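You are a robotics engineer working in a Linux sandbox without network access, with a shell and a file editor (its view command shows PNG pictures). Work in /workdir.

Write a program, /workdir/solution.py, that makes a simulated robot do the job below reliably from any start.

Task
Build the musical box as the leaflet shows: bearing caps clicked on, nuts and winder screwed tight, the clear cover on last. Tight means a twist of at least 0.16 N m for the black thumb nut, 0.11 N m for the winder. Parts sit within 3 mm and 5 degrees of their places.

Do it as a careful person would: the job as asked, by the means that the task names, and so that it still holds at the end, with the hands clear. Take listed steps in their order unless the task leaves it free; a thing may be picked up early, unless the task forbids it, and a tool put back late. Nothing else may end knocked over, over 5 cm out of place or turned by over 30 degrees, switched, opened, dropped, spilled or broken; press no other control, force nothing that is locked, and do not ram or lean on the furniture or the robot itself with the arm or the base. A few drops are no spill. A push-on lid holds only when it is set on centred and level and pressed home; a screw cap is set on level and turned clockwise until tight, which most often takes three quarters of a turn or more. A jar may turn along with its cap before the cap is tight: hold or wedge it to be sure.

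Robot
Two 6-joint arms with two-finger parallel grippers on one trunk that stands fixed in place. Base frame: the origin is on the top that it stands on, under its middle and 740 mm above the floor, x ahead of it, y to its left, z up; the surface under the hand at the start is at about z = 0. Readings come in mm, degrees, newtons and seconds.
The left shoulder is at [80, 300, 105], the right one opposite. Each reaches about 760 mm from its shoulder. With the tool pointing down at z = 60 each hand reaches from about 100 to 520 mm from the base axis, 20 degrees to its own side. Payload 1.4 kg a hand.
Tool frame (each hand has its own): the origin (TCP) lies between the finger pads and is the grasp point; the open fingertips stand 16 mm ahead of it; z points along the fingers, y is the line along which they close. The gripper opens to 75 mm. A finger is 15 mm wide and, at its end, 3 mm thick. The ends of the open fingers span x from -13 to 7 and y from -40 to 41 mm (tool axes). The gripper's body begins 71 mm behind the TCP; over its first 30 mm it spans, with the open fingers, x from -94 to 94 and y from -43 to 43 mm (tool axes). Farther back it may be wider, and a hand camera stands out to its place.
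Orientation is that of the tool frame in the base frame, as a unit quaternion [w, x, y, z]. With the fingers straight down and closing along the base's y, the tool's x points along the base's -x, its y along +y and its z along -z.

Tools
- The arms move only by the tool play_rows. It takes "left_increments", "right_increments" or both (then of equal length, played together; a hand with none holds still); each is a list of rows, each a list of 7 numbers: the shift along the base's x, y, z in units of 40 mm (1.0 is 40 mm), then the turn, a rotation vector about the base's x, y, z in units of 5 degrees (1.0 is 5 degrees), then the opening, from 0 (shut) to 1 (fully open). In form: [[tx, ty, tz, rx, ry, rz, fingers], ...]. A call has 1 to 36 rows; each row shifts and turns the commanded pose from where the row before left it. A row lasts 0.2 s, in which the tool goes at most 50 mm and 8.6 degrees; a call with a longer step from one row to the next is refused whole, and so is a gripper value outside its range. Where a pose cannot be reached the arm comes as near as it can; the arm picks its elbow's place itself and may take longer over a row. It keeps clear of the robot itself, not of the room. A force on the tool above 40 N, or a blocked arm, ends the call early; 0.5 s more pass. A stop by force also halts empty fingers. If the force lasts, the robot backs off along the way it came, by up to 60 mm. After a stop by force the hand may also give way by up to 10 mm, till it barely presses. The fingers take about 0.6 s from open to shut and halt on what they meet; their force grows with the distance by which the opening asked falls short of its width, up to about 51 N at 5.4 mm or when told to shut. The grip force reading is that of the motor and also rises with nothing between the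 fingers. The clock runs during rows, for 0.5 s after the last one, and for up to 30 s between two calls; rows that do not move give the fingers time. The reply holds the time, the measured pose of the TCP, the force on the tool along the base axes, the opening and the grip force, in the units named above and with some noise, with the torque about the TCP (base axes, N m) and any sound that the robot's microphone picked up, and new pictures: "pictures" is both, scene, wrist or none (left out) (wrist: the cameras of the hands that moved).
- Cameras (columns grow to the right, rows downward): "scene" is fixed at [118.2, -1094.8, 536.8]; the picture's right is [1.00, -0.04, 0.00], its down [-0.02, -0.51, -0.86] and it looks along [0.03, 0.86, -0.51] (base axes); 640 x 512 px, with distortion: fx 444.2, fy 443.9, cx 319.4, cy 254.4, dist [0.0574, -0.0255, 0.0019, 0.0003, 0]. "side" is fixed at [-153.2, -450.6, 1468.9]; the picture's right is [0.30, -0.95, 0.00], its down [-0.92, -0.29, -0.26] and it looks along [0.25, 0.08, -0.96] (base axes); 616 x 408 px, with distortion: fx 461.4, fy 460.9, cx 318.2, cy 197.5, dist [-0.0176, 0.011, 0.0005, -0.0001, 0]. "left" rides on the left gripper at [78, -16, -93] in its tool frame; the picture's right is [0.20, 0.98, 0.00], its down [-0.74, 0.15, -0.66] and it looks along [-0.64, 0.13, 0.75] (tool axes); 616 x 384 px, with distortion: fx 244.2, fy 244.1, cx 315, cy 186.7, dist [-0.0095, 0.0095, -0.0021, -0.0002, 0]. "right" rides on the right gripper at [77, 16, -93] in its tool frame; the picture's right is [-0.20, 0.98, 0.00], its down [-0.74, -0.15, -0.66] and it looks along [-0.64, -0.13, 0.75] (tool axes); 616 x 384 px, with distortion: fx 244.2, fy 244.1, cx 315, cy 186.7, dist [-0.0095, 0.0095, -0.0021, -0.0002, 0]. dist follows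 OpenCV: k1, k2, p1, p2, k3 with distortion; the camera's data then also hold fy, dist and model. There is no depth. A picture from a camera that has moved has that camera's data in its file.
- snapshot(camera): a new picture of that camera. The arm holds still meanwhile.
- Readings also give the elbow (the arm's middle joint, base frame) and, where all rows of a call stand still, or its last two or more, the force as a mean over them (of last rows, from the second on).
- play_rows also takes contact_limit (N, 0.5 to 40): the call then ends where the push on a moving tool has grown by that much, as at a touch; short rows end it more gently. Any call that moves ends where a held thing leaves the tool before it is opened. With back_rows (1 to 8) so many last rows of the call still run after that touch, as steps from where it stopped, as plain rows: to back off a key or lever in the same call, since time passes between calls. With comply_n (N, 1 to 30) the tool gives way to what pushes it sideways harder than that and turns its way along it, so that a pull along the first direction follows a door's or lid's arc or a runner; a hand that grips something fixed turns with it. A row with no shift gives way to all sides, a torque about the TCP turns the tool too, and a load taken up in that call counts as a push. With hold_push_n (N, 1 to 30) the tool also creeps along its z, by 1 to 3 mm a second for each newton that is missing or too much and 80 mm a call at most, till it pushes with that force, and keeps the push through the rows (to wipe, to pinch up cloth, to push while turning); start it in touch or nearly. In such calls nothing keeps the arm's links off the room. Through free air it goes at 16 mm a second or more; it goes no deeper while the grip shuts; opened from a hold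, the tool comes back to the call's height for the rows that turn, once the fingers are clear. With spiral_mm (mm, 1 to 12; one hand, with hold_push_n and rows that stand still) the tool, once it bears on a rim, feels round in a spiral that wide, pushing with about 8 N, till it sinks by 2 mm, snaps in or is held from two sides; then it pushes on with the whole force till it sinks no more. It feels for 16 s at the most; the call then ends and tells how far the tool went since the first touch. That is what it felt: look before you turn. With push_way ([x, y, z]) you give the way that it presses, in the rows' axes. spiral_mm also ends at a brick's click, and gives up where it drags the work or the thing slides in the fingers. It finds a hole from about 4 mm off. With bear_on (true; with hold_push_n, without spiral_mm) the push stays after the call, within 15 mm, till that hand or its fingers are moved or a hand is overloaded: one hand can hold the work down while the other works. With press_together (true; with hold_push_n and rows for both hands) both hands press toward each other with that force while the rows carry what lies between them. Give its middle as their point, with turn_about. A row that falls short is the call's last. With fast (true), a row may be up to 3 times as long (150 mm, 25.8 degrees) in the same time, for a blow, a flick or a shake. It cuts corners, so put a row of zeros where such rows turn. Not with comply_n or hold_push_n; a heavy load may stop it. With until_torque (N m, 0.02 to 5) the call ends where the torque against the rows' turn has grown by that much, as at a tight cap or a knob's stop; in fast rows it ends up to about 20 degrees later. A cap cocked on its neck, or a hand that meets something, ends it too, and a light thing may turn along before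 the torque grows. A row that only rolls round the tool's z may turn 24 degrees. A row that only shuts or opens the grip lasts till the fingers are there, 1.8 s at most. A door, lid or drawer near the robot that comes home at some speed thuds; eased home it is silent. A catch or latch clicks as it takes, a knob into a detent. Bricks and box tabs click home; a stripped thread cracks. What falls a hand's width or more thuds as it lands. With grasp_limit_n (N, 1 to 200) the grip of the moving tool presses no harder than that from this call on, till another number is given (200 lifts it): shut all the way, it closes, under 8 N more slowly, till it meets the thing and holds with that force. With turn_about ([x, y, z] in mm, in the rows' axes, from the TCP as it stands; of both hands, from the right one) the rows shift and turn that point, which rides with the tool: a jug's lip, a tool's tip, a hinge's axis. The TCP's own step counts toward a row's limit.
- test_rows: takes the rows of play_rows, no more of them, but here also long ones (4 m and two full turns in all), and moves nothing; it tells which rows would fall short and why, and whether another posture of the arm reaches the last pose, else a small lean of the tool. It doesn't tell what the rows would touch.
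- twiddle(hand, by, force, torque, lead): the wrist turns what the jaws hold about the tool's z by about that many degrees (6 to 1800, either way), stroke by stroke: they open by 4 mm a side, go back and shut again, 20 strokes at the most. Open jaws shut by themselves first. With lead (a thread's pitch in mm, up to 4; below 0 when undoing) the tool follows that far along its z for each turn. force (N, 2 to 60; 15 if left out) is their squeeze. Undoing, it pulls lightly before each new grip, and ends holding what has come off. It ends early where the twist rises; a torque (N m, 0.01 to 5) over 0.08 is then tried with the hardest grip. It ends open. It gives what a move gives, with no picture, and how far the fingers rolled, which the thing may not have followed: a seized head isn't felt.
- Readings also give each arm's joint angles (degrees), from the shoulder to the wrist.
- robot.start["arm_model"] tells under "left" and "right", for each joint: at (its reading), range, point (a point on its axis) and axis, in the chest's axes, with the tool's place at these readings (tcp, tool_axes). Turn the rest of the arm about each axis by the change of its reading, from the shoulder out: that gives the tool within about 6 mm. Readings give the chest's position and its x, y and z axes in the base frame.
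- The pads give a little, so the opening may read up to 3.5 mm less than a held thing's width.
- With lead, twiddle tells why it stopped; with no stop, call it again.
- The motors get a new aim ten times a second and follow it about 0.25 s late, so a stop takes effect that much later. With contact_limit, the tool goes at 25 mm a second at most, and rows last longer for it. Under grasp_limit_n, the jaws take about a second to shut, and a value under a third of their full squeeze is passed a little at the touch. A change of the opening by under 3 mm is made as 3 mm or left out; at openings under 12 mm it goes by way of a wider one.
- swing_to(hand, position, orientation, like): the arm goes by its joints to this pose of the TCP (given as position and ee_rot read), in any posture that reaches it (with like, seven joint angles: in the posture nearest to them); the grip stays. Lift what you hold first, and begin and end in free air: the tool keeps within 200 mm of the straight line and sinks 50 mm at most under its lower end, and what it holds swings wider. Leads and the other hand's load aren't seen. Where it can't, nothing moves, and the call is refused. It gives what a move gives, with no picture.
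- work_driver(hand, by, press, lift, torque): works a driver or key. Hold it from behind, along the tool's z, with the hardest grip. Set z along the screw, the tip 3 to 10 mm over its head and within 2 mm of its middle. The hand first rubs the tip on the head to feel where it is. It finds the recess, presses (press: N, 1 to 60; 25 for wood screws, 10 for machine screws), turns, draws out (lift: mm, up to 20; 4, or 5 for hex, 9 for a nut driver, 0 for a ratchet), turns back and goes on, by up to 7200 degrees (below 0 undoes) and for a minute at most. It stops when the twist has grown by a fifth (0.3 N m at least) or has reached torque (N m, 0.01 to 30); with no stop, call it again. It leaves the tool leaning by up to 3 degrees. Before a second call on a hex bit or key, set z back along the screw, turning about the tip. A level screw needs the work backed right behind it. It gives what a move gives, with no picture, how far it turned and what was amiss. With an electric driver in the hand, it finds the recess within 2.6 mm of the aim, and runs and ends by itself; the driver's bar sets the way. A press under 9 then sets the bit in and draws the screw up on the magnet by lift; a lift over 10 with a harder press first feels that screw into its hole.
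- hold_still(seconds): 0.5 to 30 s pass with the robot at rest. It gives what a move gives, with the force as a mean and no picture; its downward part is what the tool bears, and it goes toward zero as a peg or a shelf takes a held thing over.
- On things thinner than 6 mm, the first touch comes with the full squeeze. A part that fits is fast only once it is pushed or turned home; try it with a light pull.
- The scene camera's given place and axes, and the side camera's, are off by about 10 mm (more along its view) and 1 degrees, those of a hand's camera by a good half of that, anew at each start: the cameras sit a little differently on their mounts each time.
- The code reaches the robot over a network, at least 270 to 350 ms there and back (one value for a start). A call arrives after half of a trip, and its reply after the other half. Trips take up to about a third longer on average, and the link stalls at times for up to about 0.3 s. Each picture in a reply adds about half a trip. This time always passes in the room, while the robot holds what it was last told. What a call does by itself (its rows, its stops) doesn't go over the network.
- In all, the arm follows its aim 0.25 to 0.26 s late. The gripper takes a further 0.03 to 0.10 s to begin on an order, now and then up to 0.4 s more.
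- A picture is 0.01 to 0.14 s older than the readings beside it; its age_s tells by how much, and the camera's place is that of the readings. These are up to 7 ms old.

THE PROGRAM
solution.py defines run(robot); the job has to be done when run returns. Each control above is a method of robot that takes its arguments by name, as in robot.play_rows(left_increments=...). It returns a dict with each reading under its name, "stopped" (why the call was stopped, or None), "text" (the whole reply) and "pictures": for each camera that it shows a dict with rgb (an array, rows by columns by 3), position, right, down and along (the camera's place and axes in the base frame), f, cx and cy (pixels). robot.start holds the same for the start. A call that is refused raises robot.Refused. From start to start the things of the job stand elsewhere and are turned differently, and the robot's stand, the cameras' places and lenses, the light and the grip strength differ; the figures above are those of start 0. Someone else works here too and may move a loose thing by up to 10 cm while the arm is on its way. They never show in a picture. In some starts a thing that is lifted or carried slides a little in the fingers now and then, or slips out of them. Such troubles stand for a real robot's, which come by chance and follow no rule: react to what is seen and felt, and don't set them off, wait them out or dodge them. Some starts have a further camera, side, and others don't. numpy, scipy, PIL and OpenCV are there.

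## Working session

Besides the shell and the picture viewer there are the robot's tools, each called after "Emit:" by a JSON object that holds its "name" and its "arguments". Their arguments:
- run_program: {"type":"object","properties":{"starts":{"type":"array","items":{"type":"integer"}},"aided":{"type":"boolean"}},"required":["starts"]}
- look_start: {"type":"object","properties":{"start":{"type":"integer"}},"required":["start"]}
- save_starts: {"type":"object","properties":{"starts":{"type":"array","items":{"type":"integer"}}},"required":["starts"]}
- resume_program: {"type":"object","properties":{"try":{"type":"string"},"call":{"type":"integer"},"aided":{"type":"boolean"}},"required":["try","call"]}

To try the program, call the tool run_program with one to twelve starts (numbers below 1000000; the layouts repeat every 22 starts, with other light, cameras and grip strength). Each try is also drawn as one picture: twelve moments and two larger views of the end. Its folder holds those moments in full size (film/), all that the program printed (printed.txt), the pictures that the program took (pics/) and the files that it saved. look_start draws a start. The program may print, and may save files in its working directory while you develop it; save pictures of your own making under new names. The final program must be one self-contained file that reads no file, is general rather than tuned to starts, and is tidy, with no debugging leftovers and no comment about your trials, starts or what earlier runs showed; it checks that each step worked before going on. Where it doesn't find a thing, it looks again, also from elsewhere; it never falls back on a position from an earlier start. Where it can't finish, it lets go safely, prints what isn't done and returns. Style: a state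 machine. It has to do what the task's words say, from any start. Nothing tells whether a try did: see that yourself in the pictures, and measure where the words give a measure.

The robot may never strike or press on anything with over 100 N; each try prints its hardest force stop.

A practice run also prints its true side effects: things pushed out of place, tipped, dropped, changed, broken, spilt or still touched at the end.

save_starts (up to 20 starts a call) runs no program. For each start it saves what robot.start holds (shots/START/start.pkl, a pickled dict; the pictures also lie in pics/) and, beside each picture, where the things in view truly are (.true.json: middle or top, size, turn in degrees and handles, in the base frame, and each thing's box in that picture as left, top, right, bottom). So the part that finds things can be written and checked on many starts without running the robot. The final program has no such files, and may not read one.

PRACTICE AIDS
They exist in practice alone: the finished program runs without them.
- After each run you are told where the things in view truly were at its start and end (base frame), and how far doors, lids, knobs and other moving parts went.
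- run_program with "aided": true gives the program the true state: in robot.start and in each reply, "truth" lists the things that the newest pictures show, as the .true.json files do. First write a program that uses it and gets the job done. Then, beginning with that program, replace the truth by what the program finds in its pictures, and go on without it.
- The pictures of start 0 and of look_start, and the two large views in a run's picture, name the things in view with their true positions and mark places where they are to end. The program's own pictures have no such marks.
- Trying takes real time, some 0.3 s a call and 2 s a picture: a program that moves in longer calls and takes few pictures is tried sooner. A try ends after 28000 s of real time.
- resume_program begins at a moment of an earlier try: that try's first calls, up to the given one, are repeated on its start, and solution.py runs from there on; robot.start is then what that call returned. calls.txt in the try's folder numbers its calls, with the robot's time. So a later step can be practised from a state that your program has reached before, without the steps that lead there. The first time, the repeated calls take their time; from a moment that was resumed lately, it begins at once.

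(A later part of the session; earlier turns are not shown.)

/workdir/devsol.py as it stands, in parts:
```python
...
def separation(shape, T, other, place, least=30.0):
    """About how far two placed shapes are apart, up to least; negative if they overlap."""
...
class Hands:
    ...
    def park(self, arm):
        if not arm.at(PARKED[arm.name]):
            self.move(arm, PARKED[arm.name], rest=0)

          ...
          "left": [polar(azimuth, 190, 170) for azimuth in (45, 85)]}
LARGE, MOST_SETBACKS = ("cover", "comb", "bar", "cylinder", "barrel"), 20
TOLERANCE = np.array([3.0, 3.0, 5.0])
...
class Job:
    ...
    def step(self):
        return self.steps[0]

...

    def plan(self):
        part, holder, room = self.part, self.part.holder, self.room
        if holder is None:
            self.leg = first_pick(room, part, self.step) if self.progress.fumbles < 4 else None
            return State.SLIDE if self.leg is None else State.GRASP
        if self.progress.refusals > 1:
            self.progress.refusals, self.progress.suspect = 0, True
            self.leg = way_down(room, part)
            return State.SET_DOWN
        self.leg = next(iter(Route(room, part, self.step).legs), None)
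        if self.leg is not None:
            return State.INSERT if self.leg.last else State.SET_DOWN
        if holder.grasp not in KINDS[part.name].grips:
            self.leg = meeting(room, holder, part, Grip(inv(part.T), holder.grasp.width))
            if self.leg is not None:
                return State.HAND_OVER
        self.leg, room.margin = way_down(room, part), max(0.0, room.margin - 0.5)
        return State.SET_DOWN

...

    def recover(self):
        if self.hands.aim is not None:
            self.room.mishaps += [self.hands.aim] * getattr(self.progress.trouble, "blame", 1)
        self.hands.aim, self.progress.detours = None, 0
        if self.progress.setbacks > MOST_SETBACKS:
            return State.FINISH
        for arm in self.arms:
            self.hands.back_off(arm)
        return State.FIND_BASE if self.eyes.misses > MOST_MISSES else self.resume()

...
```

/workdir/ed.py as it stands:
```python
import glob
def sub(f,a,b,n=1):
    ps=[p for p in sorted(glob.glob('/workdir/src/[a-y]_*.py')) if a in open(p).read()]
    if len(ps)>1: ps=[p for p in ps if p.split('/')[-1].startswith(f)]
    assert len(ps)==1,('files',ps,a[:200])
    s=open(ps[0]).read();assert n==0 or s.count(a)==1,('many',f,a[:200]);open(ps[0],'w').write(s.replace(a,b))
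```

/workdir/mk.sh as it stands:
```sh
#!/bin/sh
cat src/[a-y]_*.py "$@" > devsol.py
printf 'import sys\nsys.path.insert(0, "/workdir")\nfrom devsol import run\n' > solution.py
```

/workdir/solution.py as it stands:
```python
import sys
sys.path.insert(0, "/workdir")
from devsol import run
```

```bash
cd /workdir && cat src/j_hands.py
```

```text
# ---------------------------------------------------------------- handling

TOUCH, CLICK_FORCES, SNUG, PROUD = 5.0, (14, 25, 37), 0.08, 1.2


class Hands:
    """What the two arms can do with the parts. aim is the arm and the tool's pose of the latest attempt."""

    def __init__(self, belief, eyes, room):
        self.belief, self.eyes, self.room, self.aim, self.hindered = belief, eyes, room, None, False

    def move(self, arm, posture, **options):
        arm.follow(self.room.way(arm, posture), **options)

    def park(self, arm):
        if not arm.at(PARKED[arm.name]):
            self.move(arm, PARKED[arm.name], rest=0)

    def travel(self, arm, T, alone=True):
        """Takes the tool to T through free air. Returns the picture from there."""
        if alone:
            self.park(self.room.other(arm))
        posture = self.belief.reading_for(arm, T)
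        if leeway(posture) < 1:
            raise Shortfall("the arm does not reach there")
        self.move(arm, posture, look=True)
        return self.eyes.look(arm)

    def look_at(self, point, place, body, earlier):
        """One more picture of a point of a body, from elsewhere than the earlier ones, if it can by the arm that is at work."""
        eyes = [self.belief.camera(picture)[:3, 3] for picture in earlier]
        for arm in sorted(self.room.arms, key=lambda arm: -np.abs(arm.joints - PARKED[arm.name]).max()):
            T = self.room.viewpoint(arm, point, place, 0, eyes, body)
            if T is not None:
                self.aim = (arm, T)
                return self.travel(arm, T)
        return None

    def creep(self, arm, T):
        """Takes the tool straight on to T, where nothing should be in the way. Returns the picture from there."""
        arm.glide(T, 5, contact_limit=TOUCH + 3, look=True)
        return self.eyes.look(arm)

    def lift(self, arm, height=HOVER):
        with contextlib.suppress(Shortfall):
            arm.glide(raised(arm.tool, height), look=True)
        return self.eyes.look(arm)

    @staticmethod
    def align(arm, T, tolerance):
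        """Works the joints' friction off, till the pads are in line with T."""
        for _ in range(3):
            if np.linalg.norm(apply(inv(T) @ arm.tool, PAD)[:2] - PAD[:2]) > tolerance:
                arm.probe(T, 5, contact_limit=3 * TOUCH)

    def close_on(self, arm, body, leg):
        """Shuts the fingers; they draw the body into their middle, and leave it its other offsets."""
        off = twist_of(inv(arm.tool) @ self.belief.where(body) @ leg.twin @ leg.grip.tool)
        arm.grip(0)
        if not arm.holds(leg.grip.width):
            raise Setback("the fingers did not close on it")
        self.belief.put(body, twist(off * (1, 0, 1, 0, 1, 0)) @ inv(leg.grip.tool), IN_HAND, arm)
        arm.load, arm.grasp = body, leg.grip

    @staticmethod
    def let_go(arm, by=7.0):
        arm.load = None
        arm.grip(arm.gap + by, rest=2)

    def take(self, body, leg):
        arm, eyes = leg.arm, self.eyes

        def at(height):
            T = body.T @ leg.twin @ leg.grip.tool
            return shift(*height * way_out(T)) @ T

        self.aim, arm.opening = (arm, at(0)), leg.grip.opening
        picture = self.travel(arm, at(HOVER))
        self.belief.loosen(body, ON_TABLE)
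        eyes.watch(picture, body)
        eyes.see_around(picture, apply(at(0), PAD), 70, body)
        if Bulk(arm, at(0), arm.opening).clearance(self.room.obstacles(body)) < self.room.margin - 1.5:
            raise Setback("there is no room for the fingers")
        tips = apply(at(0), fingertips(arm.opening))
        floor = tips[:, 2].min()
        above = min(HOVER - 8, apply(body.T, body.shape.corners)[:, 2].max() + 5 - floor)
        arm.glide(at(above), look=True)
        eyes.watch_again(arm, body)
        try:
            self.align(arm, at(above - 1), 1.2)
            if floor < 4.5 and not self.room.ground(tips, body).any():
                self.feel_table(arm, at(-floor - 7))
                eyes.watch_again(arm, body)
            if arm.probe(at(0), 5, contact_limit=TOUCH) and arm.tool[2, 3] > at(2.5)[2, 3]:
                raise Setback("the fingers met something on their way down")
            for _ in range(2):
                if arm.tool[2, 3] < at(-1.2)[2, 3]:
                    arm.probe(at(0), 5)
            self.close_on(arm, body, leg)
        except Setback:
            self.belief.lose(body)
            raise
        eyes.see_load(self.lift(arm, HOVER if floor < 25 else 1.5 * HOVER), body)

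    def feel_table(self, arm, T):
        touched = arm.probe(T, 4, contact_limit=TOUCH, look=True)
        tip = lowest(arm.tool, fingertips(arm.gap))
        if touched and tip[2] > 5:
            raise Setback("the fingers met something on their way down")
        if touched:
            self.belief.feel(arm, tip, 0)

    def set_down(self, body, leg):
        """Puts the held body on the table. If it touches too early at two places running, it hangs lower than is believed."""
        arm, belief = body.holder, self.belief

        def at(height):
            return raised(leg.release @ inv(body.T), height)

        self.aim = (arm, at(0))
        if self.eyes.see_load(self.travel(arm, at(20)), body) and not self.hindered:
            arm.glide(at(4), 10)
        arm.probe(at(-8), 2, contact_limit=TOUCH - 1)
        off = belief.where(body)[:3, 3] - leg.release[:3, 3]
        self.hindered = off[2] > 3 and not self.hindered
        if self.hindered:
            raise Setback("something is in the way of putting it down")
        belief.put(body, shift(*off[:2]) @ leg.rest, ON_TABLE)
        self.let_go(arm, 11)
        self.eyes.watch(self.lift(arm), body)

    def slide(self, body, arm, start, end):
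        """Slides a body over the table with the shut fingers. Where it comes to lie has to be seen."""
        self.aim, arm.opening, planned = (arm, start), 0.0, inv(body.T) @ start
        self.eyes.see_around(self.travel(arm, raised(start, HOVER)), start[:3, 3], 70, None)
        start, way = body.T @ planned, end[:3, 3] - start[:3, 3]
        self.belief.lose(body)
        self.align(arm, raised(start, 12), 1.2)
        arm.probe(raised(start, -6), 3, contact_limit=TOUCH)
        if arm.tool[2, 3] > start[2, 3] + 8:
            raise Setback("the fingers met something on their way down")
        body.last += way
        arm.probe(shift(*way) @ arm.tool, 2.5, hold_push_n=TOUCH - 1, push_way=[0, 0, -1])
        self.lift(arm)

    def hand_over(self, body, leg):
        giver, taker, belief = body.holder, leg.arm, self.belief

        def at(back):
            return belief.where(body) @ leg.twin @ leg.grip.tool @ shift(z=-back)

        self.aim = (giver, leg.release @ inv(body.T))
        self.eyes.see_load(self.travel(*self.aim), body)
        taker.opening = leg.grip.opening
        picture = self.travel(taker, at(STAND_OFF), alone=False)
        held = body.T
        try:
            belief.loosen(body, variance(*[1.5] * 6))
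            self.eyes.see_lying(picture, body)
            self.eyes.see_lying(self.creep(taker, at(18)), body)
            self.align(taker, at(16), 0.8)
            taker.glide(at(0), 4, contact_limit=TOUCH)
            self.close_on(taker, body, leg)
        except Setback:
            belief.put(body, held, IN_HAND, giver)
            taker.grip(leg.grip.opening)
            taker.glide(taker.tool @ shift(z=-STAND_OFF))
            raise
        self.let_go(giver)
        giver.glide(giver.tool @ shift(z=-STAND_OFF))
        self.park(giver)
        self.eyes.see_load(self.eyes.look(taker), body)

    def insert(self, body, step, leg):
        """Brings the held body down into its place and lets it go there."""
        arm, belief, eyes = body.holder, self.belief, self.eyes
        seat = inv(belief.base.T) @ leg.rest

        def at(height, x=0.0, y=step.beside):
            return belief.base.T @ shift(x, y + step.slant * height, height) @ seat @ inv(body.T)

        def off():
            return (inv(belief.base.T) @ belief.where(body) - seat)[:3, 3]

        def room_at(height):
            return Bulk(arm, at(height), (arm.gap + 5, arm.gap + 1)).clearance(self.room.obstacles(), least=2)

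        def check(picture):
            return np.array([eyes.see_load(picture, body), eyes.see_base(picture)])

        def sink(height):
            """Goes straight down. Tells if the part was caught before that height."""
            return arm.probe(raised(arm.tool, height - off()[2]), 2.5, contact_limit=TOUCH + 1) and off()[2] > max(height + 2.2, enough)

        self.aim, enough = (arm, at(step.drop)), step.drop + 2.6
        belief.loosen(belief.base, NUDGED)
        seen = check(self.travel(arm, at(step.over)))
        if room_at(step.drop) < self.room.margin - 2.5:
            raise Setback("the hand has no room there")
        self.align(arm, at(step.over - 1), 1.2)
        load_seen, base_seen = seen | check(self.creep(arm, at(step.entry + 5)))
        if not load_seen:
            arm.grasp = Grip(arm.grasp.tool, arm.grasp.width, fitting=False)
        if not (load_seen and base_seen):
            raise Setback("the way into its place is not to be seen")
        bottom = next((height for height in np.arange(step.drop) if room_at(height) > 0.5), step.drop)
        bottom = bottom if bottom > 6 else -3
        inside = max(bottom, step.entry - 5)
        self.align(arm, at(step.entry + 3), 0.5)
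        caught = arm.probe(at(inside), 2, contact_limit=TOUCH + 1) and off()[2] > inside + 2.2
        for x, width in ((1.5, 4), (-1.5, 4), (3, 5), (-3, 5)):
            if caught and step.clicks:
                above = max(step.entry, off()[2]) + 2
                arm.glide(at(above + 1, x), 4)
                self.align(arm, at(above, x), 0.6)
            elif caught:
                arm.play(rest=2, hold_push_n=TOUCH + 1, spiral_mm=width, push_way=[0, 0, -1])
            caught = off()[2] > max(bottom, 0) + 1.5 and sink(bottom)
            if not caught:
                break
        astray = np.linalg.norm(off()[:2]) > (2.6 if step.clicks else 5)
        if off()[2] > enough or astray and not (step.thread or arm.clicks):
            belief.loosen(body, 2 * IN_HAND)
            raise Setback("it does not go in")
        if step.clicks:
            self.push_home(arm, step, CLICK_FORCES[:2])
        elif step.beside:
            arm.probe(at(off()[2], y=-step.beside), 1, contact_limit=2 * TOUCH)
        elif bottom < 0 and off()[2] > PROUD and not step.thread:
            arm.jiggle(2, 3)
        belief.seat(body, raised(seat, max(0, off()[2])) if step.thread or step.catches else seat)
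        self.let_go(arm, 14 if astray else 7)
        if astray and step.thread:
            belief.loosen(belief.base, ON_TABLE)
            raise Setback("it went down beside its place, or took the base along")

    @staticmethod
    def push_home(arm, step, forces=CLICK_FORCES):
        """Pushes down harder and harder, till there is a click. A push that no stop has ended is taken back."""
        for force in forces:
            deep = raised(arm.tool, -step.drop - 8 - force / 2)
            if not arm.clicks and not arm.probe(deep, 2, contact_limit=force):
                arm.play([arm.reading], origin=arm.reading_for(deep))

    def press(self, body, step):
        """Presses a part that stands proud down with the fingertips."""
        seen, seated = (apply(T, body.shape.corners)[:, 2].max() for T in (body.seat, step.seat))
        self.belief.seat(body, step.seat)
        leg = next(picks(self.room, body, KINDS[body.name].twins, KINDS[body.name].presses), None)
        if leg is None:
            raise Setback("no hand can press it down")
        arm = leg.arm

        def at(height):
            return raised(self.belief.where(body) @ leg.twin @ leg.grip.tool, height)

        self.aim, arm.opening, arm.clicks = (arm, at(0)), leg.grip.opening, 0
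        self.eyes.see_base(self.travel(arm, at(HOVER)))
        arm.glide(at(seen - seated + 8))
        self.align(arm, at(seen - seated + 7), 0.8)
        arm.probe(at(-5), 2, contact_limit=TOUCH)
        if step.clicks:
            self.push_home(arm, step)
        else:
            arm.jiggle(2.5, 6)
        return arm

    def screw(self, body, step):
        """Turns a part down its thread, stroke by stroke, till two slow strokes in a row meet its full twist."""
        belief, thread = self.belief, step.thread
        arm, grip, low, high = self.room.stroke(body, belief.base.T @ step.seat)
        height, yaw = body.seat[2, 3] - step.seat[2, 3], bearing(body.seat[:, 0])

        def at(turned, above):
            return raised(belief.base.T @ step.seat @ turn(2, turned) @ grip.tool, above)

        def swing(start, end, per_row, sinking):
            yaws = np.linspace(start, end, math.ceil(abs(end - start) / per_row + 1e-6) + 1)[1:]
            return [arm.reading_for(at(y, height - sinking * (0.5 + (start - y) / 360 * thread.pitch))) for y in yaws]

        yaw = high - (high - yaw) % thread.period
        self.aim, arm.opening = (arm, at(yaw, height)), grip.opening
        seen = self.eyes.see_base(self.travel(arm, at(yaw, height + HOVER)))
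        if not self.eyes.see_base(self.creep(arm, at(yaw, height + 13))) | seen:
            raise Setback("the way to it is not to be seen")
        self.align(arm, at(yaw, height + 12), 0.8)
        arm.glide(at(yaw, height), 5, contact_limit=TOUCH)
        arm.grip(0)
        origin, stops, drift = None, 0, 0.0
        for _ in range(30):
            if not arm.holds(grip.width):
                raise Setback("the fingers did not close on it")
            stroke = swing(yaw, max(low, yaw - 80), 2.5, True) if stops else swing(yaw, low, 7.5, True)
            stopped = arm.play(stroke, origin=origin, until_torque=thread.torque if stops else SNUG, then=grip.opening)
            reached = high + 20 - (high + 20 - bearing((inv(at(0, 0) @ inv(grip.tool)) @ arm.tool @ inv(grip.tool))[:, 0])) % 360
            height = max(0.5, height - (yaw - reached) / 360 * thread.pitch)
            body.seat, stops = raised(step.seat @ turn(2, reached), height), stops + 1 if stopped else 0
            if stopped:
                arm.grip(grip.opening)
                if "torque" not in stopped:
                    raise Setback("the hand met something while turning it")
            if stops == 3:
                return arm
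            yaw = high - (high - reached) % thread.period
            back = swing(reached, yaw, 22, False)
            if arm.play(back, 2, origin=None if stopped else raised(stroke[-1], 0.7 * drift), then=0, fast=True):
                raise Setback("the hand met something while turning back")
            origin, drift = back[-1], (arm.reading - back[-1])[2, 3]
        raise Setback("it does not get tight")

    def back_off(self, arm):
        """Gets an arm clear after a setback; it keeps its load, and lets go of anything else."""
        if arm.load is None and arm.opening == 0 and arm.gap > 1.5:
            self.let_go(arm, 12)
        heights = [height for height in (HOVER, HOVER / 2) if self.room.freedom(arm, raised(arm.tool, height)) > 2]
        if heights and (arm.tool[2, 3] < 125 or Bulk(arm, arm.tool, arm.gap, arm.load).clearance(self.room.obstacles()) < 15):
            with contextlib.suppress(Shortfall):
                arm.probe(raised(arm.tool, heights[0]), 8)
        elif arm.load is not None:
            arm.play()
```

```bash
cd /workdir && cat src/f_arm.py && cat devhook.py | head -150
```

```text
# ---------------------------------------------------------------- the arms

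ROW_MM, ROW_DEGREES, MOST_ROWS = 45.0, 8.0, 36


class Setback(Exception):
    """Something did not go as planned. blame is how much that speaks against trying it in the same way again."""

    blame = 1


class Slip(Setback):
    """A part has left the fingers."""

    blame = 0


class Shortfall(Setback):
    """An arm does not get as far as it should."""

    blame = 3


def rows_needed(a, b, mm=ROW_MM):
    distance, angle = apart(a, b)
    return max(distance / mm, angle / ROW_DEGREES)


def rows_along(way, opening):
    return [np.r_[(b[:3, 3] - a[:3, 3]) / 40, spin_of(b[:3, :3] @ a[:3, :3].T) / 5, opening / FULL_GAP].round(6).tolist()
            for a, b in zip(way, way[1:])]


def between(a, b, share):
    return pose(spin(share * spin_of(b[:3, :3] @ a[:3, :3].T)) @ a[:3, :3], a[:3, 3] + share * (b[:3, 3] - a[:3, 3]))


class Arm:
    """One arm. Poses given to it are true ones; the belief turns them into readings.

    load is the body that it holds, grasp the grip with which it took that; clicks counts those heard during its moves;
    came_by is the last corner of its latest way."""

    def __init__(self, name, robot, belief):
        self.name, self.robot, self.belief = name, robot, belief
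        self.side = 1 if name == "right" else -1
        self.slot, self.foot = belief.allot(belief.ARM_SPREAD), mirrored(shift(*COLUMN[:2]), self.side)
        self.load, self.grasp, self.opening, self.clicks, self.believed_at = None, None, FULL_GAP, 0, np.zeros(6)
        self.note(robot.start)
        camera = robot.start["pictures"][name]
        u, _, vt = np.linalg.svd(np.array([camera["right"], camera["down"], camera["along"]], float).T)
        self.mount, self.came_by = inv(self.reading) @ pose(u @ vt, camera["position"]), self.joints

    def note(self, reply):
        w, x, y, z = reply[self.name + "_ee_rot"]
        self.reading = pose(Rotation.from_quat([x, y, z, w]).as_matrix(), reply[self.name + "_position"])
        self.joints = joints_for(self.reading, self.side)
        if np.isnan(self.joints).any():
            self.joints = np.array(reply[self.name + "_joint angles"])[[0, 1, 3, 4, 5, 6]]
        self.gap, self.reply = reply[self.name + "_finger_gap"], reply
        self.belief.travel(self, self.joints)

    @property
    def tool(self):
        return self.belief.tool(self, self.joints)

    def at(self, posture):
        return np.abs(self.joints - posture).max() < 5

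    def holds(self, width):
        return max(1.5, width - 5.5) < self.gap < width + 4.5

    def reading_at(self, q):
        return links(q, self.side)[-1]

    def reading_for(self, T):
        q = self.belief.reading_for(self, T)
        if leeway(q) < 0.5:
            raise Shortfall("the arm does not reach there")
        return self.reading_at(q)

    def play(self, readings=(), rest=1, look=False, origin=None, then=None, **options):
        """Goes through the readings, a row each, stays for some rows, and then may set another opening.

        The rows count from the origin, or else from where the tool is. Returns why it was stopped, if it was."""
        way = [self.reading if origin is None else origin, *readings]
        rows = rows_along(way + way[-1:] * rest, self.opening) + ([] if then is None else rows_along(way[-1:] * 2, then))
        while rows:
            count = math.ceil(len(rows) / math.ceil(len(rows) / MOST_ROWS))
            if look and count == len(rows):
                options["pictures"] = "wrist"
            try:
                self.note(self.robot.play_rows(**{self.name + "_increments": rows[:count]}, **options))
            except self.robot.Refused as refusal:
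                raise Setback(f"a move was refused: {refusal}") from refusal
            rows = rows[count:]
            self.clicks += bool(re.search("heard:.*(snap|click)", self.reply["text"]))
            if self.load is not None and ("left the tool" in (self.reply["stopped"] or "") or self.gap < 1.5):
                self.belief.lose(self.load)
                self.load = None
                raise Slip("it slipped out of the fingers")
            if self.reply["stopped"]:
                return self.reply["stopped"]
            if "out of reach" in self.reply["text"] and (rows or max(apart(self.reading, way[-1])) > 2.5):
                raise Shortfall("the arm fell short")
        self.opening = self.opening if then is None else then
        return None

    def readings_through(self, postures):
        """A reading for each row of a way that goes from posture to posture by the joints."""
        corners = [self.joints, *postures]
        fine = np.vstack([np.linspace(a, b, 20, endpoint=False) for a, b in zip(corners, corners[1:])] + corners[-1:])
        poses = [self.reading_at(q) for q in fine]
        gone = np.cumsum([0] + [rows_needed(a, b) for a, b in zip(poses, poses[1:])])
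        marks = np.linspace(0, gone[-1], math.ceil(gone[-1] + 1e-6) + 1)[1:]
        return [self.reading_at([np.interp(mark, gone, joint) for joint in fine.T]) for mark in marks]

    def follow(self, postures, **options):
        self.came_by = [self.joints, *postures][-2]
        if self.play(self.readings_through(postures), **options):
            raise Shortfall("the arm was stopped on its way")

    def rehearse(self, readings):
        """What the robot says of a way, which it tries in thought."""
        way = [self.reading, *readings[::-math.ceil(len(readings) / MOST_ROWS)][::-1]]
        try:
            return self.robot.test_rows(**{self.name + "_increments": rows_along(way, self.opening)})["text"]
        except self.robot.Refused:
            return ""

    def probe(self, T, step, **options):
        """Goes straight towards T, so many mm a row. Returns why it was stopped, if it was."""
        end = self.reading_for(T)
        count = math.ceil(rows_needed(self.reading, end, step) + 1e-6)
        return self.play([between(self.reading, end, (i + 1) / count) for i in range(count)], **options)

    def glide(self, T, step=15.0, **options):
        if self.probe(T, step, **options):
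            raise Setback("the arm was stopped on its way")

    def jiggle(self, across, along):
        """Pushes down and rubs to and fro along the base, drifting across it, so that what the fingers bear on slips off any ledge."""
        phases = np.linspace(0, 2 * math.pi, MOST_ROWS + 1)[1:]
        offsets = [self.belief.base.T[:3, :2] @ (across * math.sin(phase), along * math.sin(3 * phase)) for phase in phases]
        self.play([shift(*offset) @ self.reading for offset in offsets], rest=0, hold_push_n=5, push_way=[0, 0, -1])

    def grip(self, opening, **options):
        self.opening = float(np.clip(opening, 0, FULL_GAP))
        self.play(**options)

    def picture(self):
        """The picture that came with the last reply, or else a new one."""
        if self.name not in (self.reply.get("pictures") or {}):
            self.play(look=True)
        return Picture(self.reply["pictures"][self.name], self)


# ---- development hooks
import os, pickle, time, sys, json, glob, resource, traceback, io
np.set_printoptions(precision=2, suppress=True, linewidth=220)
DEV = dict(calls=0, shown=0, quiet=0, last={})
def log(*a):
    with open('log.txt', 'a') as f: print(*a, file=f)
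def show(picture, body, fit, tag=''):
    B = picture.arm.belief
    uv = picture.pixels(apply(fit.T, body.shape.corners)); c = (uv.max(0) + uv.min(0)) / 2; r = float(np.clip((uv.max(0) - uv.min(0)).max() * .75, 45, 260)); sc = 200 / r
    A = np.array([[sc, 0, 200 - sc * c[0]], [0, sc, 200 - sc * c[1]]])
    im = cv2.warpAffine(picture.rgb[:, :, ::-1], A, (400, 400), flags=cv2.INTER_CUBIC); im = ((im / 255.) ** .8 * 255).astype(np.uint8)
    for u, v in Outline(picture, body.shape, fit.T, B.blockers(picture, body)).uv @ A[:, :2].T + A[:, 2]: cv2.circle(im, (int(u + .5), int(v + .5)), 0, (255, 0, 255), -1)
    DEV['shown'] += 1; name = '%03d_%02d_%s' % (DEV['calls'], DEV['shown'] % 100, body.name.replace(' ', '_'))
    cv2.putText(im, name + ' %.2f' % fit.support + tag, (4, 14), 0, .5, (0, 255, 255), 1); os.makedirs('fit', exist_ok=True); cv2.imwrite('fit/' + name + '.jpg', im, [1, 90])
class Recorder:
    def __init__(s, robot): s.r = robot; s.start = robot.start; s.Refused = robot.Refused
    def __getstate__(s): return {}
    def __getattr__(s, name):
        if name.startswith('__'): raise AttributeError(name)
        def call(**k):
            r = getattr(s.r, name)(**k); DEV['calls'] += 1
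            if name == 'test_rows':
                if 'short' in r['text']: log('#%d test' % DEV['calls'], len(list(k.values())[0]), r['text'][:200])
                return r
            os.makedirs('rec', exist_ok=True); q = dict(r)
            q['pictures'] = {h: {**p, 'rgb': cv2.imencode('.png', np.asarray(p['rgb']))[1]} for h, p in (r.get('pictures') or {}).items()}
            pickle.dump((name, k, q), open('rec/%04d.pkl' % DEV['calls'], 'wb'))
            h = k.get('hand') or ('left' if 'left_increments' in k else 'right'); rows = k.get(h + '_increments')
            o = {a: b for a, b in k.items() if 'increments' not in a}
            if h + '_position' in r:
                tot = np.sum(rows, 0)[:6] * [40, 40, 40, 5, 5, 5] if rows else ''
                extra = [l for l in r['text'].split('\n') if l and not l.startswith(('t:', 'left_', 'right_', 'chest', 'left joints', 'right joints', 'truth'))]
                log('#%d t%.0f %s n%d' % (DEV['calls'], r['t'], h[0], len(rows or ())), np.round(tot, 1) if rows else '', ' '.join('%s=%s' % (a[:5], b) for a, b in o.items()), '-> p', r[h + '_position'], 'F', r[h + '_ft_force'], 'M', r[h + '_torque'], 'gap', r[h + '_finger_gap'], r[h + '_grasp_force'], ('STOP ' + str(r['stopped'])[11:90]) if r['stopped'] else '', ' | '.join(l for l in extra if not l.startswith('stopped in row'))[:400])
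            DEV['last'] = r
            return r
        return call
def wrap_method(cls, name, make):
    setattr(cls, name, make(getattr(cls, name)))
def _quiet(f):
    def g(self, *a, **k):
        DEV['quiet'] += 1; t = time.process_time(); before = [b for b in self.belief.bodies if b.T is None]
        try: return f(self, *a, **k)
        finally:
            DEV['quiet'] -= 1
            for b in before:
                if b.T is not None: log('  FOUND', b.name, b.T[:3, 3], 'yaw %.0f' % bearing(b.T[:, 0]), 'merit %.2f' % DEV.get('merits', {}).get(id(b), 0))
            if time.process_time() - t > 1: log('  find took %.0f s' % (time.process_time() - t))
    return g
for _n in ('find', 'try_at'): wrap_method(Finder, _n, _quiet)
def _enter(f):
    def g(self, body, T, first, pictures, merit):
        DEV.setdefault('merits', {})[id(body)] = merit
        return f(self, body, T, first, pictures, merit)
    return g
wrap_method(Finder, 'enter', _enter)
def _measure(f):
    def g(self, picture, body, pinned=None, spread=None):
        fit = f(self, picture, body, pinned, spread)
        if not DEV['quiet'] and not DEV.get('mock'):
            lk = likeness(picture, body.shape, fit.T, self.blockers(picture, body)) if body.name != 'base' and spread is not SLID else ()
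            log('   ', 'wide' if spread is SLID else 'insp' if spread is not None else 'meas', body.name, 'sup %.2f share %.2f surp %.1f' % (fit.support, fit.share, fit.surprise), np.array(lk), fit.move)
            if spread is not SLID: show(picture, body, fit)
        return fit
    return g
wrap_method(Belief, 'measure', _measure)
def _feel(f):
    def g(self, arm, point, height, *a): log('    feel', point, height); return f(self, arm, point, height, *a)
    return g
wrap_method(Belief, 'feel', _feel)
def _fingers(f):
    def g(self, picture): r = f(self, picture); log('fingers', picture.arm.name, r); return r
    return g
wrap_method(Belief, 'see_fingers', _fingers)
def _play(f):
    def g(self, *a, **k):
        try: return f(self, *a, **k)
        finally:
            job = DEV.get('job')
            if job and self.load is not None and self.load.holder is self and job.steps and DEV.get('state') == 'insert':
                B = job.belief; T = inv(B.base.T) @ B.where(self.load); S = job.step.seat; ax = 0 if job.step.name == 'cylinder' else 2
                if np.linalg.norm(T[:2, 3] - S[:2, 3]) < 10: log('      off', T[:3, 3] - S[:3, 3], 'tilt %.1f' % angle_between(T[:3, ax], S[:3, ax]))
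    return g
wrap_method(Arm, 'play', _play)
def _judge(f):
    def g(self, seen):
        st = self.step; r = f(self, seen)
        log('    JUDGE', r.name, seen[:3, 3] - st.seat[:3, 3], 'misfit', st.misfit(seen)); return r
    return g
wrap_method(Job, 'judge', _judge)
def _settle(f):
    def g(shape, spread, error, *views):
        move, fits = f(shape, spread, error, *views)
        if DEV.get('state') == 'verify':
            log('    insp', move, [(round(x.support, 2), round(x.share, 2), round(likeness(x.picture, shape, x.T, x.others)[0], 2)) for x in fits])
            show(fits[-1].picture, DEV['job'].part, fits[-1], ' insp')
        return move, fits
    return g
settle = _settle(settle)
def _spot(f):
    def g(self, clues, points, passed=()):
        t = time.process_time(); r = f(self, clues, points, passed); log('    spot', r, len(clues), 'pics %.1f s' % (time.process_time() - t)); return r
    return g
wrap_method(Seeker, 'spot', _spot)
def _srate(f):
    def g(self, clues, guess):
        r = f(self, clues, guess); DEV.setdefault('rated', []).append(r); return r
    return g
wrap_method(Seeker, 'rate', _srate)
def _senter(f):
    def g(self, clues, point):
        DEV['rated'] = []; t = time.process_time(); r = f(self, clues, point); R = sorted(DEV['rated'], key=lambda e: -e[0])
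        log('    SEEK', r, '%d guesses %.0f s' % (len(R), time.process_time() - t))
        for m, T, lv in R[:4]: log('        %.2f' % m, lv, apply(T, self.shape.centre), 'up', T[2, :3])
        for c in clues: show(c.picture, self.body, type('F', (), dict(T=c.view @ R[0][1], support=R[0][0])), ' seek')
        return r
    return g
wrap_method(Seeker, 'enter', _senter)
def _follow(f):
    """Fault injection: opens the fingers part way along a carry."""
    def g(self, postures, **k):
        job = DEV.get('job'); faults = DEV.get('faults', [])
        if job and self.load is not None and faults and STEPS.index(job.step) == faults[0][0] and DEV['state'] in faults[0][2:] + ['insert']:
            share = faults.pop(0)[1]; rs = self.readings_through(postures); n = max(1, round(share * len(rs)))
            self.play(rs[:n], rest=0); body, self.load = self.load, None
            self.grip(self.gap + 12); self.belief.lose(body); log('** INJECTED DROP at', body.last); self.grip(0)
            raise Slip('injected')
        return f(self, postures, **k)
    return g
wrap_method(Arm, 'follow', _follow)
def _moved(f):
    """Test: the part is believed to lie elsewhere, as if it had been moved."""
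    def g(self):
        r = f(self)
        if self.steps and STEPS.index(self.step) in DEV.get('moved', ()):
            rnd = np.random.default_rng(DEV['calls']); free = self.eyes.table.room(self.room.obstacles())
            for b in self.parts:
                if b.name == self.step.name and b.T is not None and b in self.belief.bodies:
                    opts = [shift(*rnd.uniform(45, 100) * about(2, rnd.uniform(0, 360))[:, 0]) @ b.T @ np.eye(4) for _ in range(40)]
                    b.T = max(opts, key=lambda T: min(self.eyes.table.at(free, apply(T, b.shape.corners)).min(), 25) - abs(T[0, 3] - 250) / 40)
                    log('** BELIEF MOVED', b.name, b.T[:3, 3])
        return r
    return g
wrap_method(Job, 'next_step', _moved)
def _statics():
    out = {'S' + k: v for k, v in globals().items() if isinstance(v, (Shape, Kind))}
    out.update({'T%d' % i: s for i, s in enumerate(STEPS)})
    for k, kind in KINDS.items(): out.update({'G%s%d' % (k, i): g for i, g in enumerate(kind.grips)})
    return out
```

```bash
cd /workdir && sed -n 1,164p src/a_geom.py
```

```text
import contextlib
import enum
import itertools
import math
import re

import cv2
import numpy as np
from scipy.spatial import ConvexHull
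from scipy.spatial.transform import Rotation

# ---------------------------------------------------------------- geometry (mm, degrees)

X, Y, Z = np.eye(3)
DOWN = np.diag([-1.0, 1.0, -1.0])


def spin(vector):
    return Rotation.from_rotvec(np.asarray(vector, float), degrees=True).as_matrix()


def spin_of(R):
    return Rotation.from_matrix(R).as_rotvec(degrees=True)


def about(axis, angle):
    c, s = math.cos(math.radians(angle)), math.sin(math.radians(angle))
    i, j = (axis + 1) % 3, (axis + 2) % 3
    R = np.eye(3)
    R[i, i], R[i, j], R[j, i], R[j, j] = c, -s, s, c
    return R


def pose(R=None, p=(0, 0, 0)):
    T = np.eye(4)
    T[:3, 3] = p
    if R is not None:
        T[:3, :3] = R
    return T


def shift(x=0.0, y=0.0, z=0.0):
    return pose(None, (x, y, z))


def flat(x, y, z, yaw):
    return pose(about(2, yaw), (x, y, z))


def raised(T, height):
    return shift(z=height) @ T


def turn(axis, angle):
    return pose(about(axis, angle))


def inv(T):
    return pose(T[:3, :3].T, -T[:3, :3].T @ T[:3, 3])


def apply(T, points):
    return np.asarray(points, float) @ T[:3, :3].T + T[:3, 3]


def lowest(T, points):
    points = apply(T, points)
    return points[np.argmin(points[:, 2])]


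def twist(six):
    return pose(spin(six[3:]), six[:3])


def twist_of(T):
    return np.r_[T[:3, 3], spin_of(T[:3, :3])]


def adjoint(T):
    """Carries a small twist from the frame T into the frame that T is given in."""
    A = np.zeros((6, 6))
    A[:3, :3] = A[3:, 3:] = T[:3, :3]
    A[:3, 3:] = np.cross(T[:3, 3], T[:3, :3].T).T * math.pi / 180
    return A


def bearing(v):
    return math.degrees(math.atan2(v[1], v[0]))


def wrap(angle):
    return (angle + 180) % 360 - 180


def angle_between(a, b):
    return math.degrees(math.atan2(np.linalg.norm(np.cross(a, b)), np.dot(a, b)))


def apart(a, b):
    """How many mm and how many degrees two poses are apart."""
    return float(np.linalg.norm(b[:3, 3] - a[:3, 3])), float(np.linalg.norm(spin_of(b[:3, :3] @ a[:3, :3].T)))


def unit(v):
    return v / np.linalg.norm(v, axis=-1, keepdims=True)


def facing(yaw, pitch=0.0):
    """Tool axes: camera behind when looking along yaw, fingers leaning forward by pitch."""
    return about(2, yaw) @ about(1, -pitch) @ DOWN


# ---------------------------------------------------------------- kinematics

JOINT_RANGE = np.array([[-148, 173], [-88, 118], [2, 175], [-88, 88], [2, 178], [-118, 118]], float)
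COLUMN = np.array([60.0, -300.0, 105.0])
SHOULDER, UPPER_ARM, FOREARM, WRIST, HAND = 20.0, 264.0, (-60.0, 0.0, 245.0), 74.0, (-44.0, 0.0, -166.0)
STRETCHED = math.degrees(math.atan2(-FOREARM[0], FOREARM[2]))


def mirrored(T, side):
    """The left arm (side -1) is the mirror image of the right one (side 1)."""
    m = np.array([1.0, side, 1.0, 1.0])
    return T * np.outer(m, m)


def links(q, side):
    """The frames behind the six joints, and the tool's."""
    steps = [pose(about(2, q[0]), COLUMN), pose(about(1, q[1]), (SHOULDER, 0, 0)), pose(about(1, q[2]), (0, 0, UPPER_ARM)),
             pose(about(1, q[3] - 180), FOREARM), pose(about(0, 90 - q[4]), (0, 0, -WRIST)), pose(about(2, -q[5])),
             pose(DOWN, HAND)]
    frames, T = [], np.eye(4)
    for step in steps:
        T = T @ step
        frames.append(mirrored(T, side))
    return frames


def joints_for(T, side):
    """The joint angles that put the tool at T (one pose or an array of them); NaN where it is out of reach."""
    T = mirrored(T, side)
    x, y, z = np.moveaxis(T[..., :3, :] @ (HAND[0], 0, HAND[2], 1) - COLUMN, -1, 0)
    q0 = np.arctan2(y, x)
    cos, sin = np.cos(q0)[..., None], np.sin(q0)[..., None]
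    out, across = cos * T[..., 0, :] + sin * T[..., 1, :], cos * T[..., 1, :] - sin * T[..., 0, :]
    swing, roll = np.arcsin(np.clip(across[..., 2], -1, 1)), np.arctan2(across[..., 0], across[..., 1])
    pitch = np.arctan2(out[..., 2], -T[..., 2, 2])
    r, h = np.hypot(x, y) - SHOULDER - WRIST * np.sin(pitch), z + WRIST * np.cos(pitch)
    forearm = math.hypot(FOREARM[0], FOREARM[2])
    c = (r * r + h * h - UPPER_ARM ** 2 - forearm ** 2) / (2 * UPPER_ARM * forearm)
    bend = np.where(np.abs(c) < 1, np.arccos(np.clip(c, -1, 1)), np.nan)
    q1 = math.pi / 2 - np.arctan2(h, r) - np.arctan2(forearm * np.sin(bend), UPPER_ARM + forearm * c)
    q2 = bend + math.radians(STRETCHED)
    return wrap(np.degrees(np.stack([q0, q1, q2, math.pi - q1 - q2 - pitch, math.pi / 2 - swing, roll], -1)))


def leeway(q):
    """Degrees that the joints have left to their nearest limit."""
    return np.nan_to_num(np.minimum(q - JOINT_RANGE[:, 0], JOINT_RANGE[:, 1] - q).min(-1), nan=-99.0)


def slack(q):
    """The same, but less where the arm is nearly stretched, as small errors then take more of it."""
    return np.minimum(leeway(q), 25) * np.clip(np.nan_to_num(q[..., 2] - STRETCHED) / 45, 0, 1)
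```

```bash
cd /workdir && cp -r src old/src_0850 && PYTHONPATH=/workdir python - <<'E'
from ed import sub
sub('k', '''    def plan(self):
        part, holder, room = self.part, self.part.holder, self.room
        if holder is None:
''', '''    def plan(self):
        """By the trunk the robot itself is asked which holds it allows, and for that both arms first stand aside."""
        part, holder, room = self.part, self.part.holder, self.room
        if holder is None:
            if any(separation(part.shape, part.T, *thing, BY_TRUNK) < BY_TRUNK for thing in room.trunk):
                for arm in self.arms:
                    self.hands.park(arm)
''')
sub('k', '''LARGE, MOST_SETBACKS = ("cover", "comb", "bar", "cylinder", "barrel"), 20''', '''LARGE, MOST_SETBACKS, BY_TRUNK = ("cover", "comb", "bar", "cylinder", "barrel"), 20, 70.0''')
sub('k', '''    def recover(self):
        if self.hands.aim''', '''    def recover(self):
        print(f"Setback{f' with the {self.step.name}' if self.calibrated and self.steps else ''}: {self.progress.trouble}.")
        if self.hands.aim''')
E
sed -n 150,260p devhook.py; echo '{}' > dev.json; ./mk.sh devhook.py; export OMP_NUM_THREADS=1; (timeout 500 python mock.py 9 16 > m1.log 2>&1 &  timeout 500 python mock.py 15 1 > m2.log 2>&1; wait); tail -n 30 m1.log | cut -c1-250; tail -n 30 m2.log | cut -c1-250
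```

```text
    return out
class _P(pickle.Pickler):
    ids = {id(v): k for k, v in _statics().items()}
    def persistent_id(self, o): return self.ids.get(id(o))
class _U(pickle.Unpickler):
    def persistent_load(self, k): return _statics().get(k)
def mark(job, state):
    os.makedirs('marks', exist_ok=True); keep = [a.reply for a in job.arms]
    for a in job.arms: a.reply = {k: v for k, v in a.reply.items() if k != 'pictures'}
    _P(open('marks/%04d_%s.pkl' % (DEV['calls'], state), 'wb')).dump(job)
    for a, r in zip(job.arms, keep): a.reply = r
def load_mark(path):
    job = _U(open(path, 'rb')).load()
    for a in job.arms: a.came_by = getattr(a, "came_by", a.joints)
    if not hasattr(job, 'progress'):
        job.progress = Progress(); job.calibrated = True; job.hands.hindered = False; job.eyes.misses = 0
        for b in job.belief.bodies: b.last = None
        for b in [b for b in job.belief.bodies if b.seat is not None and b is not job.part]: job.belief.merge(b)
        job.room.trunk = job.room.fixtures[:3]; job.room.margin = 1.0
    job.progress.__dict__ = {**Progress().__dict__, **job.progress.__dict__}
    job.steps = STEPS[len(STEPS) - len(job.steps):] if job.steps and job.steps[-1].name == 'cover' else [next(t for t in STEPS if (t.seat == u.seat).all()) for u in job.steps]
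    return job
def _state(name):
    def make(f):
        def g(self):
            DEV['job'], DEV['state'] = self, name; t = time.process_time()
            log('== %s %s  [call %d, setbacks %d, cpu %.0f, rss %d]' % (name.upper(), self.steps[0].name if self.steps else '', DEV['calls'], self.progress.setbacks, t, resource.getrusage(0).ru_maxrss / 1024))
            if not DEV.get('mock'): mark(self, name)
            try: r = f(self)
            except Setback as e:
                log('!! SETBACK', e, '@', ' < '.join(x.name for x in traceback.extract_tb(e.__traceback__)[::-1] if x.name != 'g')); print('setback at call', DEV['calls'], name, self.steps[0].name if self.steps else '', e); raise
            except Exception as e:
                log('!! ERROR', traceback.format_exc()); print('ERROR at call', DEV['calls'], name, repr(e))
                if DEV.get('mock'): traceback.print_exc(); sys.exit()
                raise
            if name == 'plan' and self.leg is not None:
                l = self.leg; K = KINDS[self.part.name].grips
                log('   leg', r.name, l.arm.name, K.index(l.grip) if l.grip in K else '*', 'last' if l.last else l.rest[:3, 3] if l.rest is not None else '', 'part at', self.belief.where(self.part)[:3, 3], 'cpu %.1f' % (time.process_time() - t))
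            return r
        return g
    return make
for _s in State:
    if _s is not State.DONE: wrap_method(Job, _s.name.lower(), _state(_s.name.lower()))
def run(robot):
    cfg = json.load(open('/workdir/dev.json')); start = os.getcwd().split('start')[-1].split('_')[0]; rec = Recorder(robot)
    DEV['faults'] = cfg.get('faults', {}).get(start, []); DEV['moved'] = cfg.get('moved', {}).get(start, [])
    if cfg.get('resume') and robot.start['t'] > 0:
        path = cfg['resume'][start]; job = load_mark('/workdir/runs/' + path); name = os.path.basename(path)[:-4]; DEV['calls'] = int(name[:4])
        for a in job.arms: a.robot = rec; a.note(robot.start)
        exec(cfg.get('patch', ''), globals(), dict(job=job))
        return job.run(State[name[5:].upper()])
    os.makedirs('rec', exist_ok=True); pickle.dump(robot.start, open('rec/start.pkl', 'wb')); job = Job(rec)
    if cfg.get('script'): return exec(open('/workdir/' + cfg['script']).read(), {**globals(), 'job': job, 'robot': robot})
    if start in cfg.get('subsets', {}): job.steps = [STEPS[i] for i in cfg['subsets'][start]]
    job.run()
  File "/workdir/devsol.py", line 3002, in g
    try: r = f(self)
             ~^^^^^^
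  File "/workdir/devsol.py", line 2675, in plan
    self.hands.park(arm)
    ~~~~~~~~~~~~~~~^^^^^
  File "/workdir/devsol.py", line 2176, in park
    self.move(arm, PARKED[arm.name], rest=0)
    ~~~~~~~~~^^^^^^^^^^^^^^^^^^^^^^^^^^^^^^^
  File "/workdir/devsol.py", line 2172, in move
    arm.follow(self.room.way(arm, posture), **options)
    ~~~~~~~~~~^^^^^^^^^^^^^^^^^^^^^^^^^^^^^^^^^^^^^^^^
  File "/workdir/devsol.py", line 2953, in g
    return f(self, postures, **k)
  File "/workdir/devsol.py", line 1116, in follow
    if self.play(self.readings_through(postures), **options):
       ~~~~~~~~~^^^^^^^^^^^^^^^^^^^^^^^^^^^^^^^^^^^^^^^^^^^^
  File "/workdir/devsol.py", line 2902, in g
    try: return f(self, *a, **k)
                ~^^^^^^^^^^^^^^^
  File "/workdir/devsol.py", line 1089, in play
    self.note(self.robot.play_rows(**{self.name + "_increments": rows[:count]}, **options))
              ~~~~~~~~~~~~~~~~~~~~^^^^^^^^^^^^^^^^^^^^^^^^^^^^^^^^^^^^^^^^^^^^^^^^^^^^^^^^
  File "/workdir/devsol.py", line 2847, in call
    r = getattr(s.r, name)(**k); DEV['calls'] += 1
  File "/workdir/mock.py", line 34, in play_rows
    if st in('grasp','set_down','insert','plan','recover'): w=arm.grasp.width if arm.load else job.leg.grip.width
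                                                                                               ^^^^^^^^^^^^
AttributeError: 'NoneType' object has no attribute 'grip'
ERROR at call 45 plan AttributeError("'NoneType' object has no attribute 'grip'")
  File "/workdir/devsol.py", line 3002, in g
    try: r = f(self)
             ~^^^^^^
  File "/workdir/devsol.py", line 2675, in plan
    self.hands.park(arm)
    ~~~~~~~~~~~~~~~^^^^^
  File "/workdir/devsol.py", line 2176, in park
    self.move(arm, PARKED[arm.name], rest=0)
    ~~~~~~~~~^^^^^^^^^^^^^^^^^^^^^^^^^^^^^^^
  File "/workdir/devsol.py", line 2172, in move
    arm.follow(self.room.way(arm, posture), **options)
    ~~~~~~~~~~^^^^^^^^^^^^^^^^^^^^^^^^^^^^^^^^^^^^^^^^
  File "/workdir/devsol.py", line 2953, in g
    return f(self, postures, **k)
  File "/workdir/devsol.py", line 1116, in follow
    if self.play(self.readings_through(postures), **options):
       ~~~~~~~~~^^^^^^^^^^^^^^^^^^^^^^^^^^^^^^^^^^^^^^^^^^^^
  File "/workdir/devsol.py", line 2902, in g
    try: return f(self, *a, **k)
                ~^^^^^^^^^^^^^^^
  File "/workdir/devsol.py", line 1089, in play
    self.note(self.robot.play_rows(**{self.name + "_increments": rows[:count]}, **options))
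              ~~~~~~~~~~~~~~~~~~~~^^^^^^^^^^^^^^^^^^^^^^^^^^^^^^^^^^^^^^^^^^^^^^^^^^^^^^^^
  File "/workdir/devsol.py", line 2847, in call
    r = getattr(s.r, name)(**k); DEV['calls'] += 1
  File "/workdir/mock.py", line 34, in play_rows
    if st in('grasp','set_down','insert','plan','recover'): w=arm.grasp.width if arm.load else job.leg.grip.width
                                                                                               ^^^^^^^^^^^^
AttributeError: 'NoneType' object has no attribute 'grip'
ERROR at call 45 plan AttributeError("'NoneType' object has no attribute 'grip'")
```

```bash
cd /workdir && sed -i "s/if st in('grasp','set_down','insert','plan','recover'): w=arm.grasp.width if arm.load else job.leg.grip.width/if st in('grasp','set_down','insert','plan','recover'): w=arm.grasp.width if arm.load else job.leg.grip.width if st=='grasp' else 0/" mock.py && sed -n 25,45p mock.py | cut -c1-220; export OMP_NUM_THREADS=1; (timeout 500 python mock.py 9 16 > m1.log 2>&1 &  timeout 500 python mock.py 15 1 > m2.log 2>&1; wait); tail -n 16 m1.log | cut -c1-250; tail -n 16 m2.log | cut -c1-250
```

```text
                    if hit:
                        r['stopped']='force'
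                        if k['contact_limit']>10: r['text']='heard: snap'
                        break
                if 'until_torque' in k:
                    if m.turned>900: r['stopped']='torque';break
                    m.turned+=abs(row[5])*5
                if st!='screw': m.turned=0
                m.T[h]=T;w=0
                if st in('grasp','set_down','insert','plan','recover'): w=arm.grasp.width if arm.load else job.leg.grip.width if st=='grasp' else 0
                if st=='screw': w=KINDS[job.step.name].grips[0].width
                if st=='hand_over': w=arm.grasp.width if arm.load else job.leg.grip.width
                r[h+'_finger_gap']=max(w,row[6]*75) if row[6]==0 else row[6]*75
                r[h+'_position']=T[:3,3].round(2).tolist();r[h+'_ee_rot']=np.roll(Rotation.from_matrix(T[:3,:3]).as_quat(),1)
                q=joints_for(T,arm.side);assert leeway(q)>-.5,(st,q)
                if len(rows)>4 and not k.keys()&{'contact_limit','until_torque','fast'} and job.belief.base.T is not None:
                    o=job.room.other(arm);c=Bulk(arm,T,arm.gap,arm.load).clearance(job.room.obstacles(),job.room.bulk(o,o.joints))
                    if c<2: m.worst[DEV['calls']+1]=min(m.worst.get(DEV['calls']+1,9),round(c))
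        r['t']+=.9;return r
_way=Room.way
def way(self,arm,goal):
The musical box is built.
9 calls 791 t 867 cpu 34 tight {364: -3, 437: -2, 445: -2, 668: -9, 740: -4, 765: -6} tests 438
The musical box is built.
16 calls 864 t 847 cpu 40 tight {258: -3, 296: -2, 304: -2, 430: -9, 821: -4, 839: -6} tests 531
The musical box is built.
15 calls 648 t 847 cpu 35 tight {322: -3, 374: -2, 382: -2, 530: -9, 607: -4, 624: -6} tests 319
The musical box is built.
1 calls 778 t 870 cpu 49 tight {408: -3, 460: -2, 468: -2, 615: -9, 737: -4, 754: -6} tests 428
```

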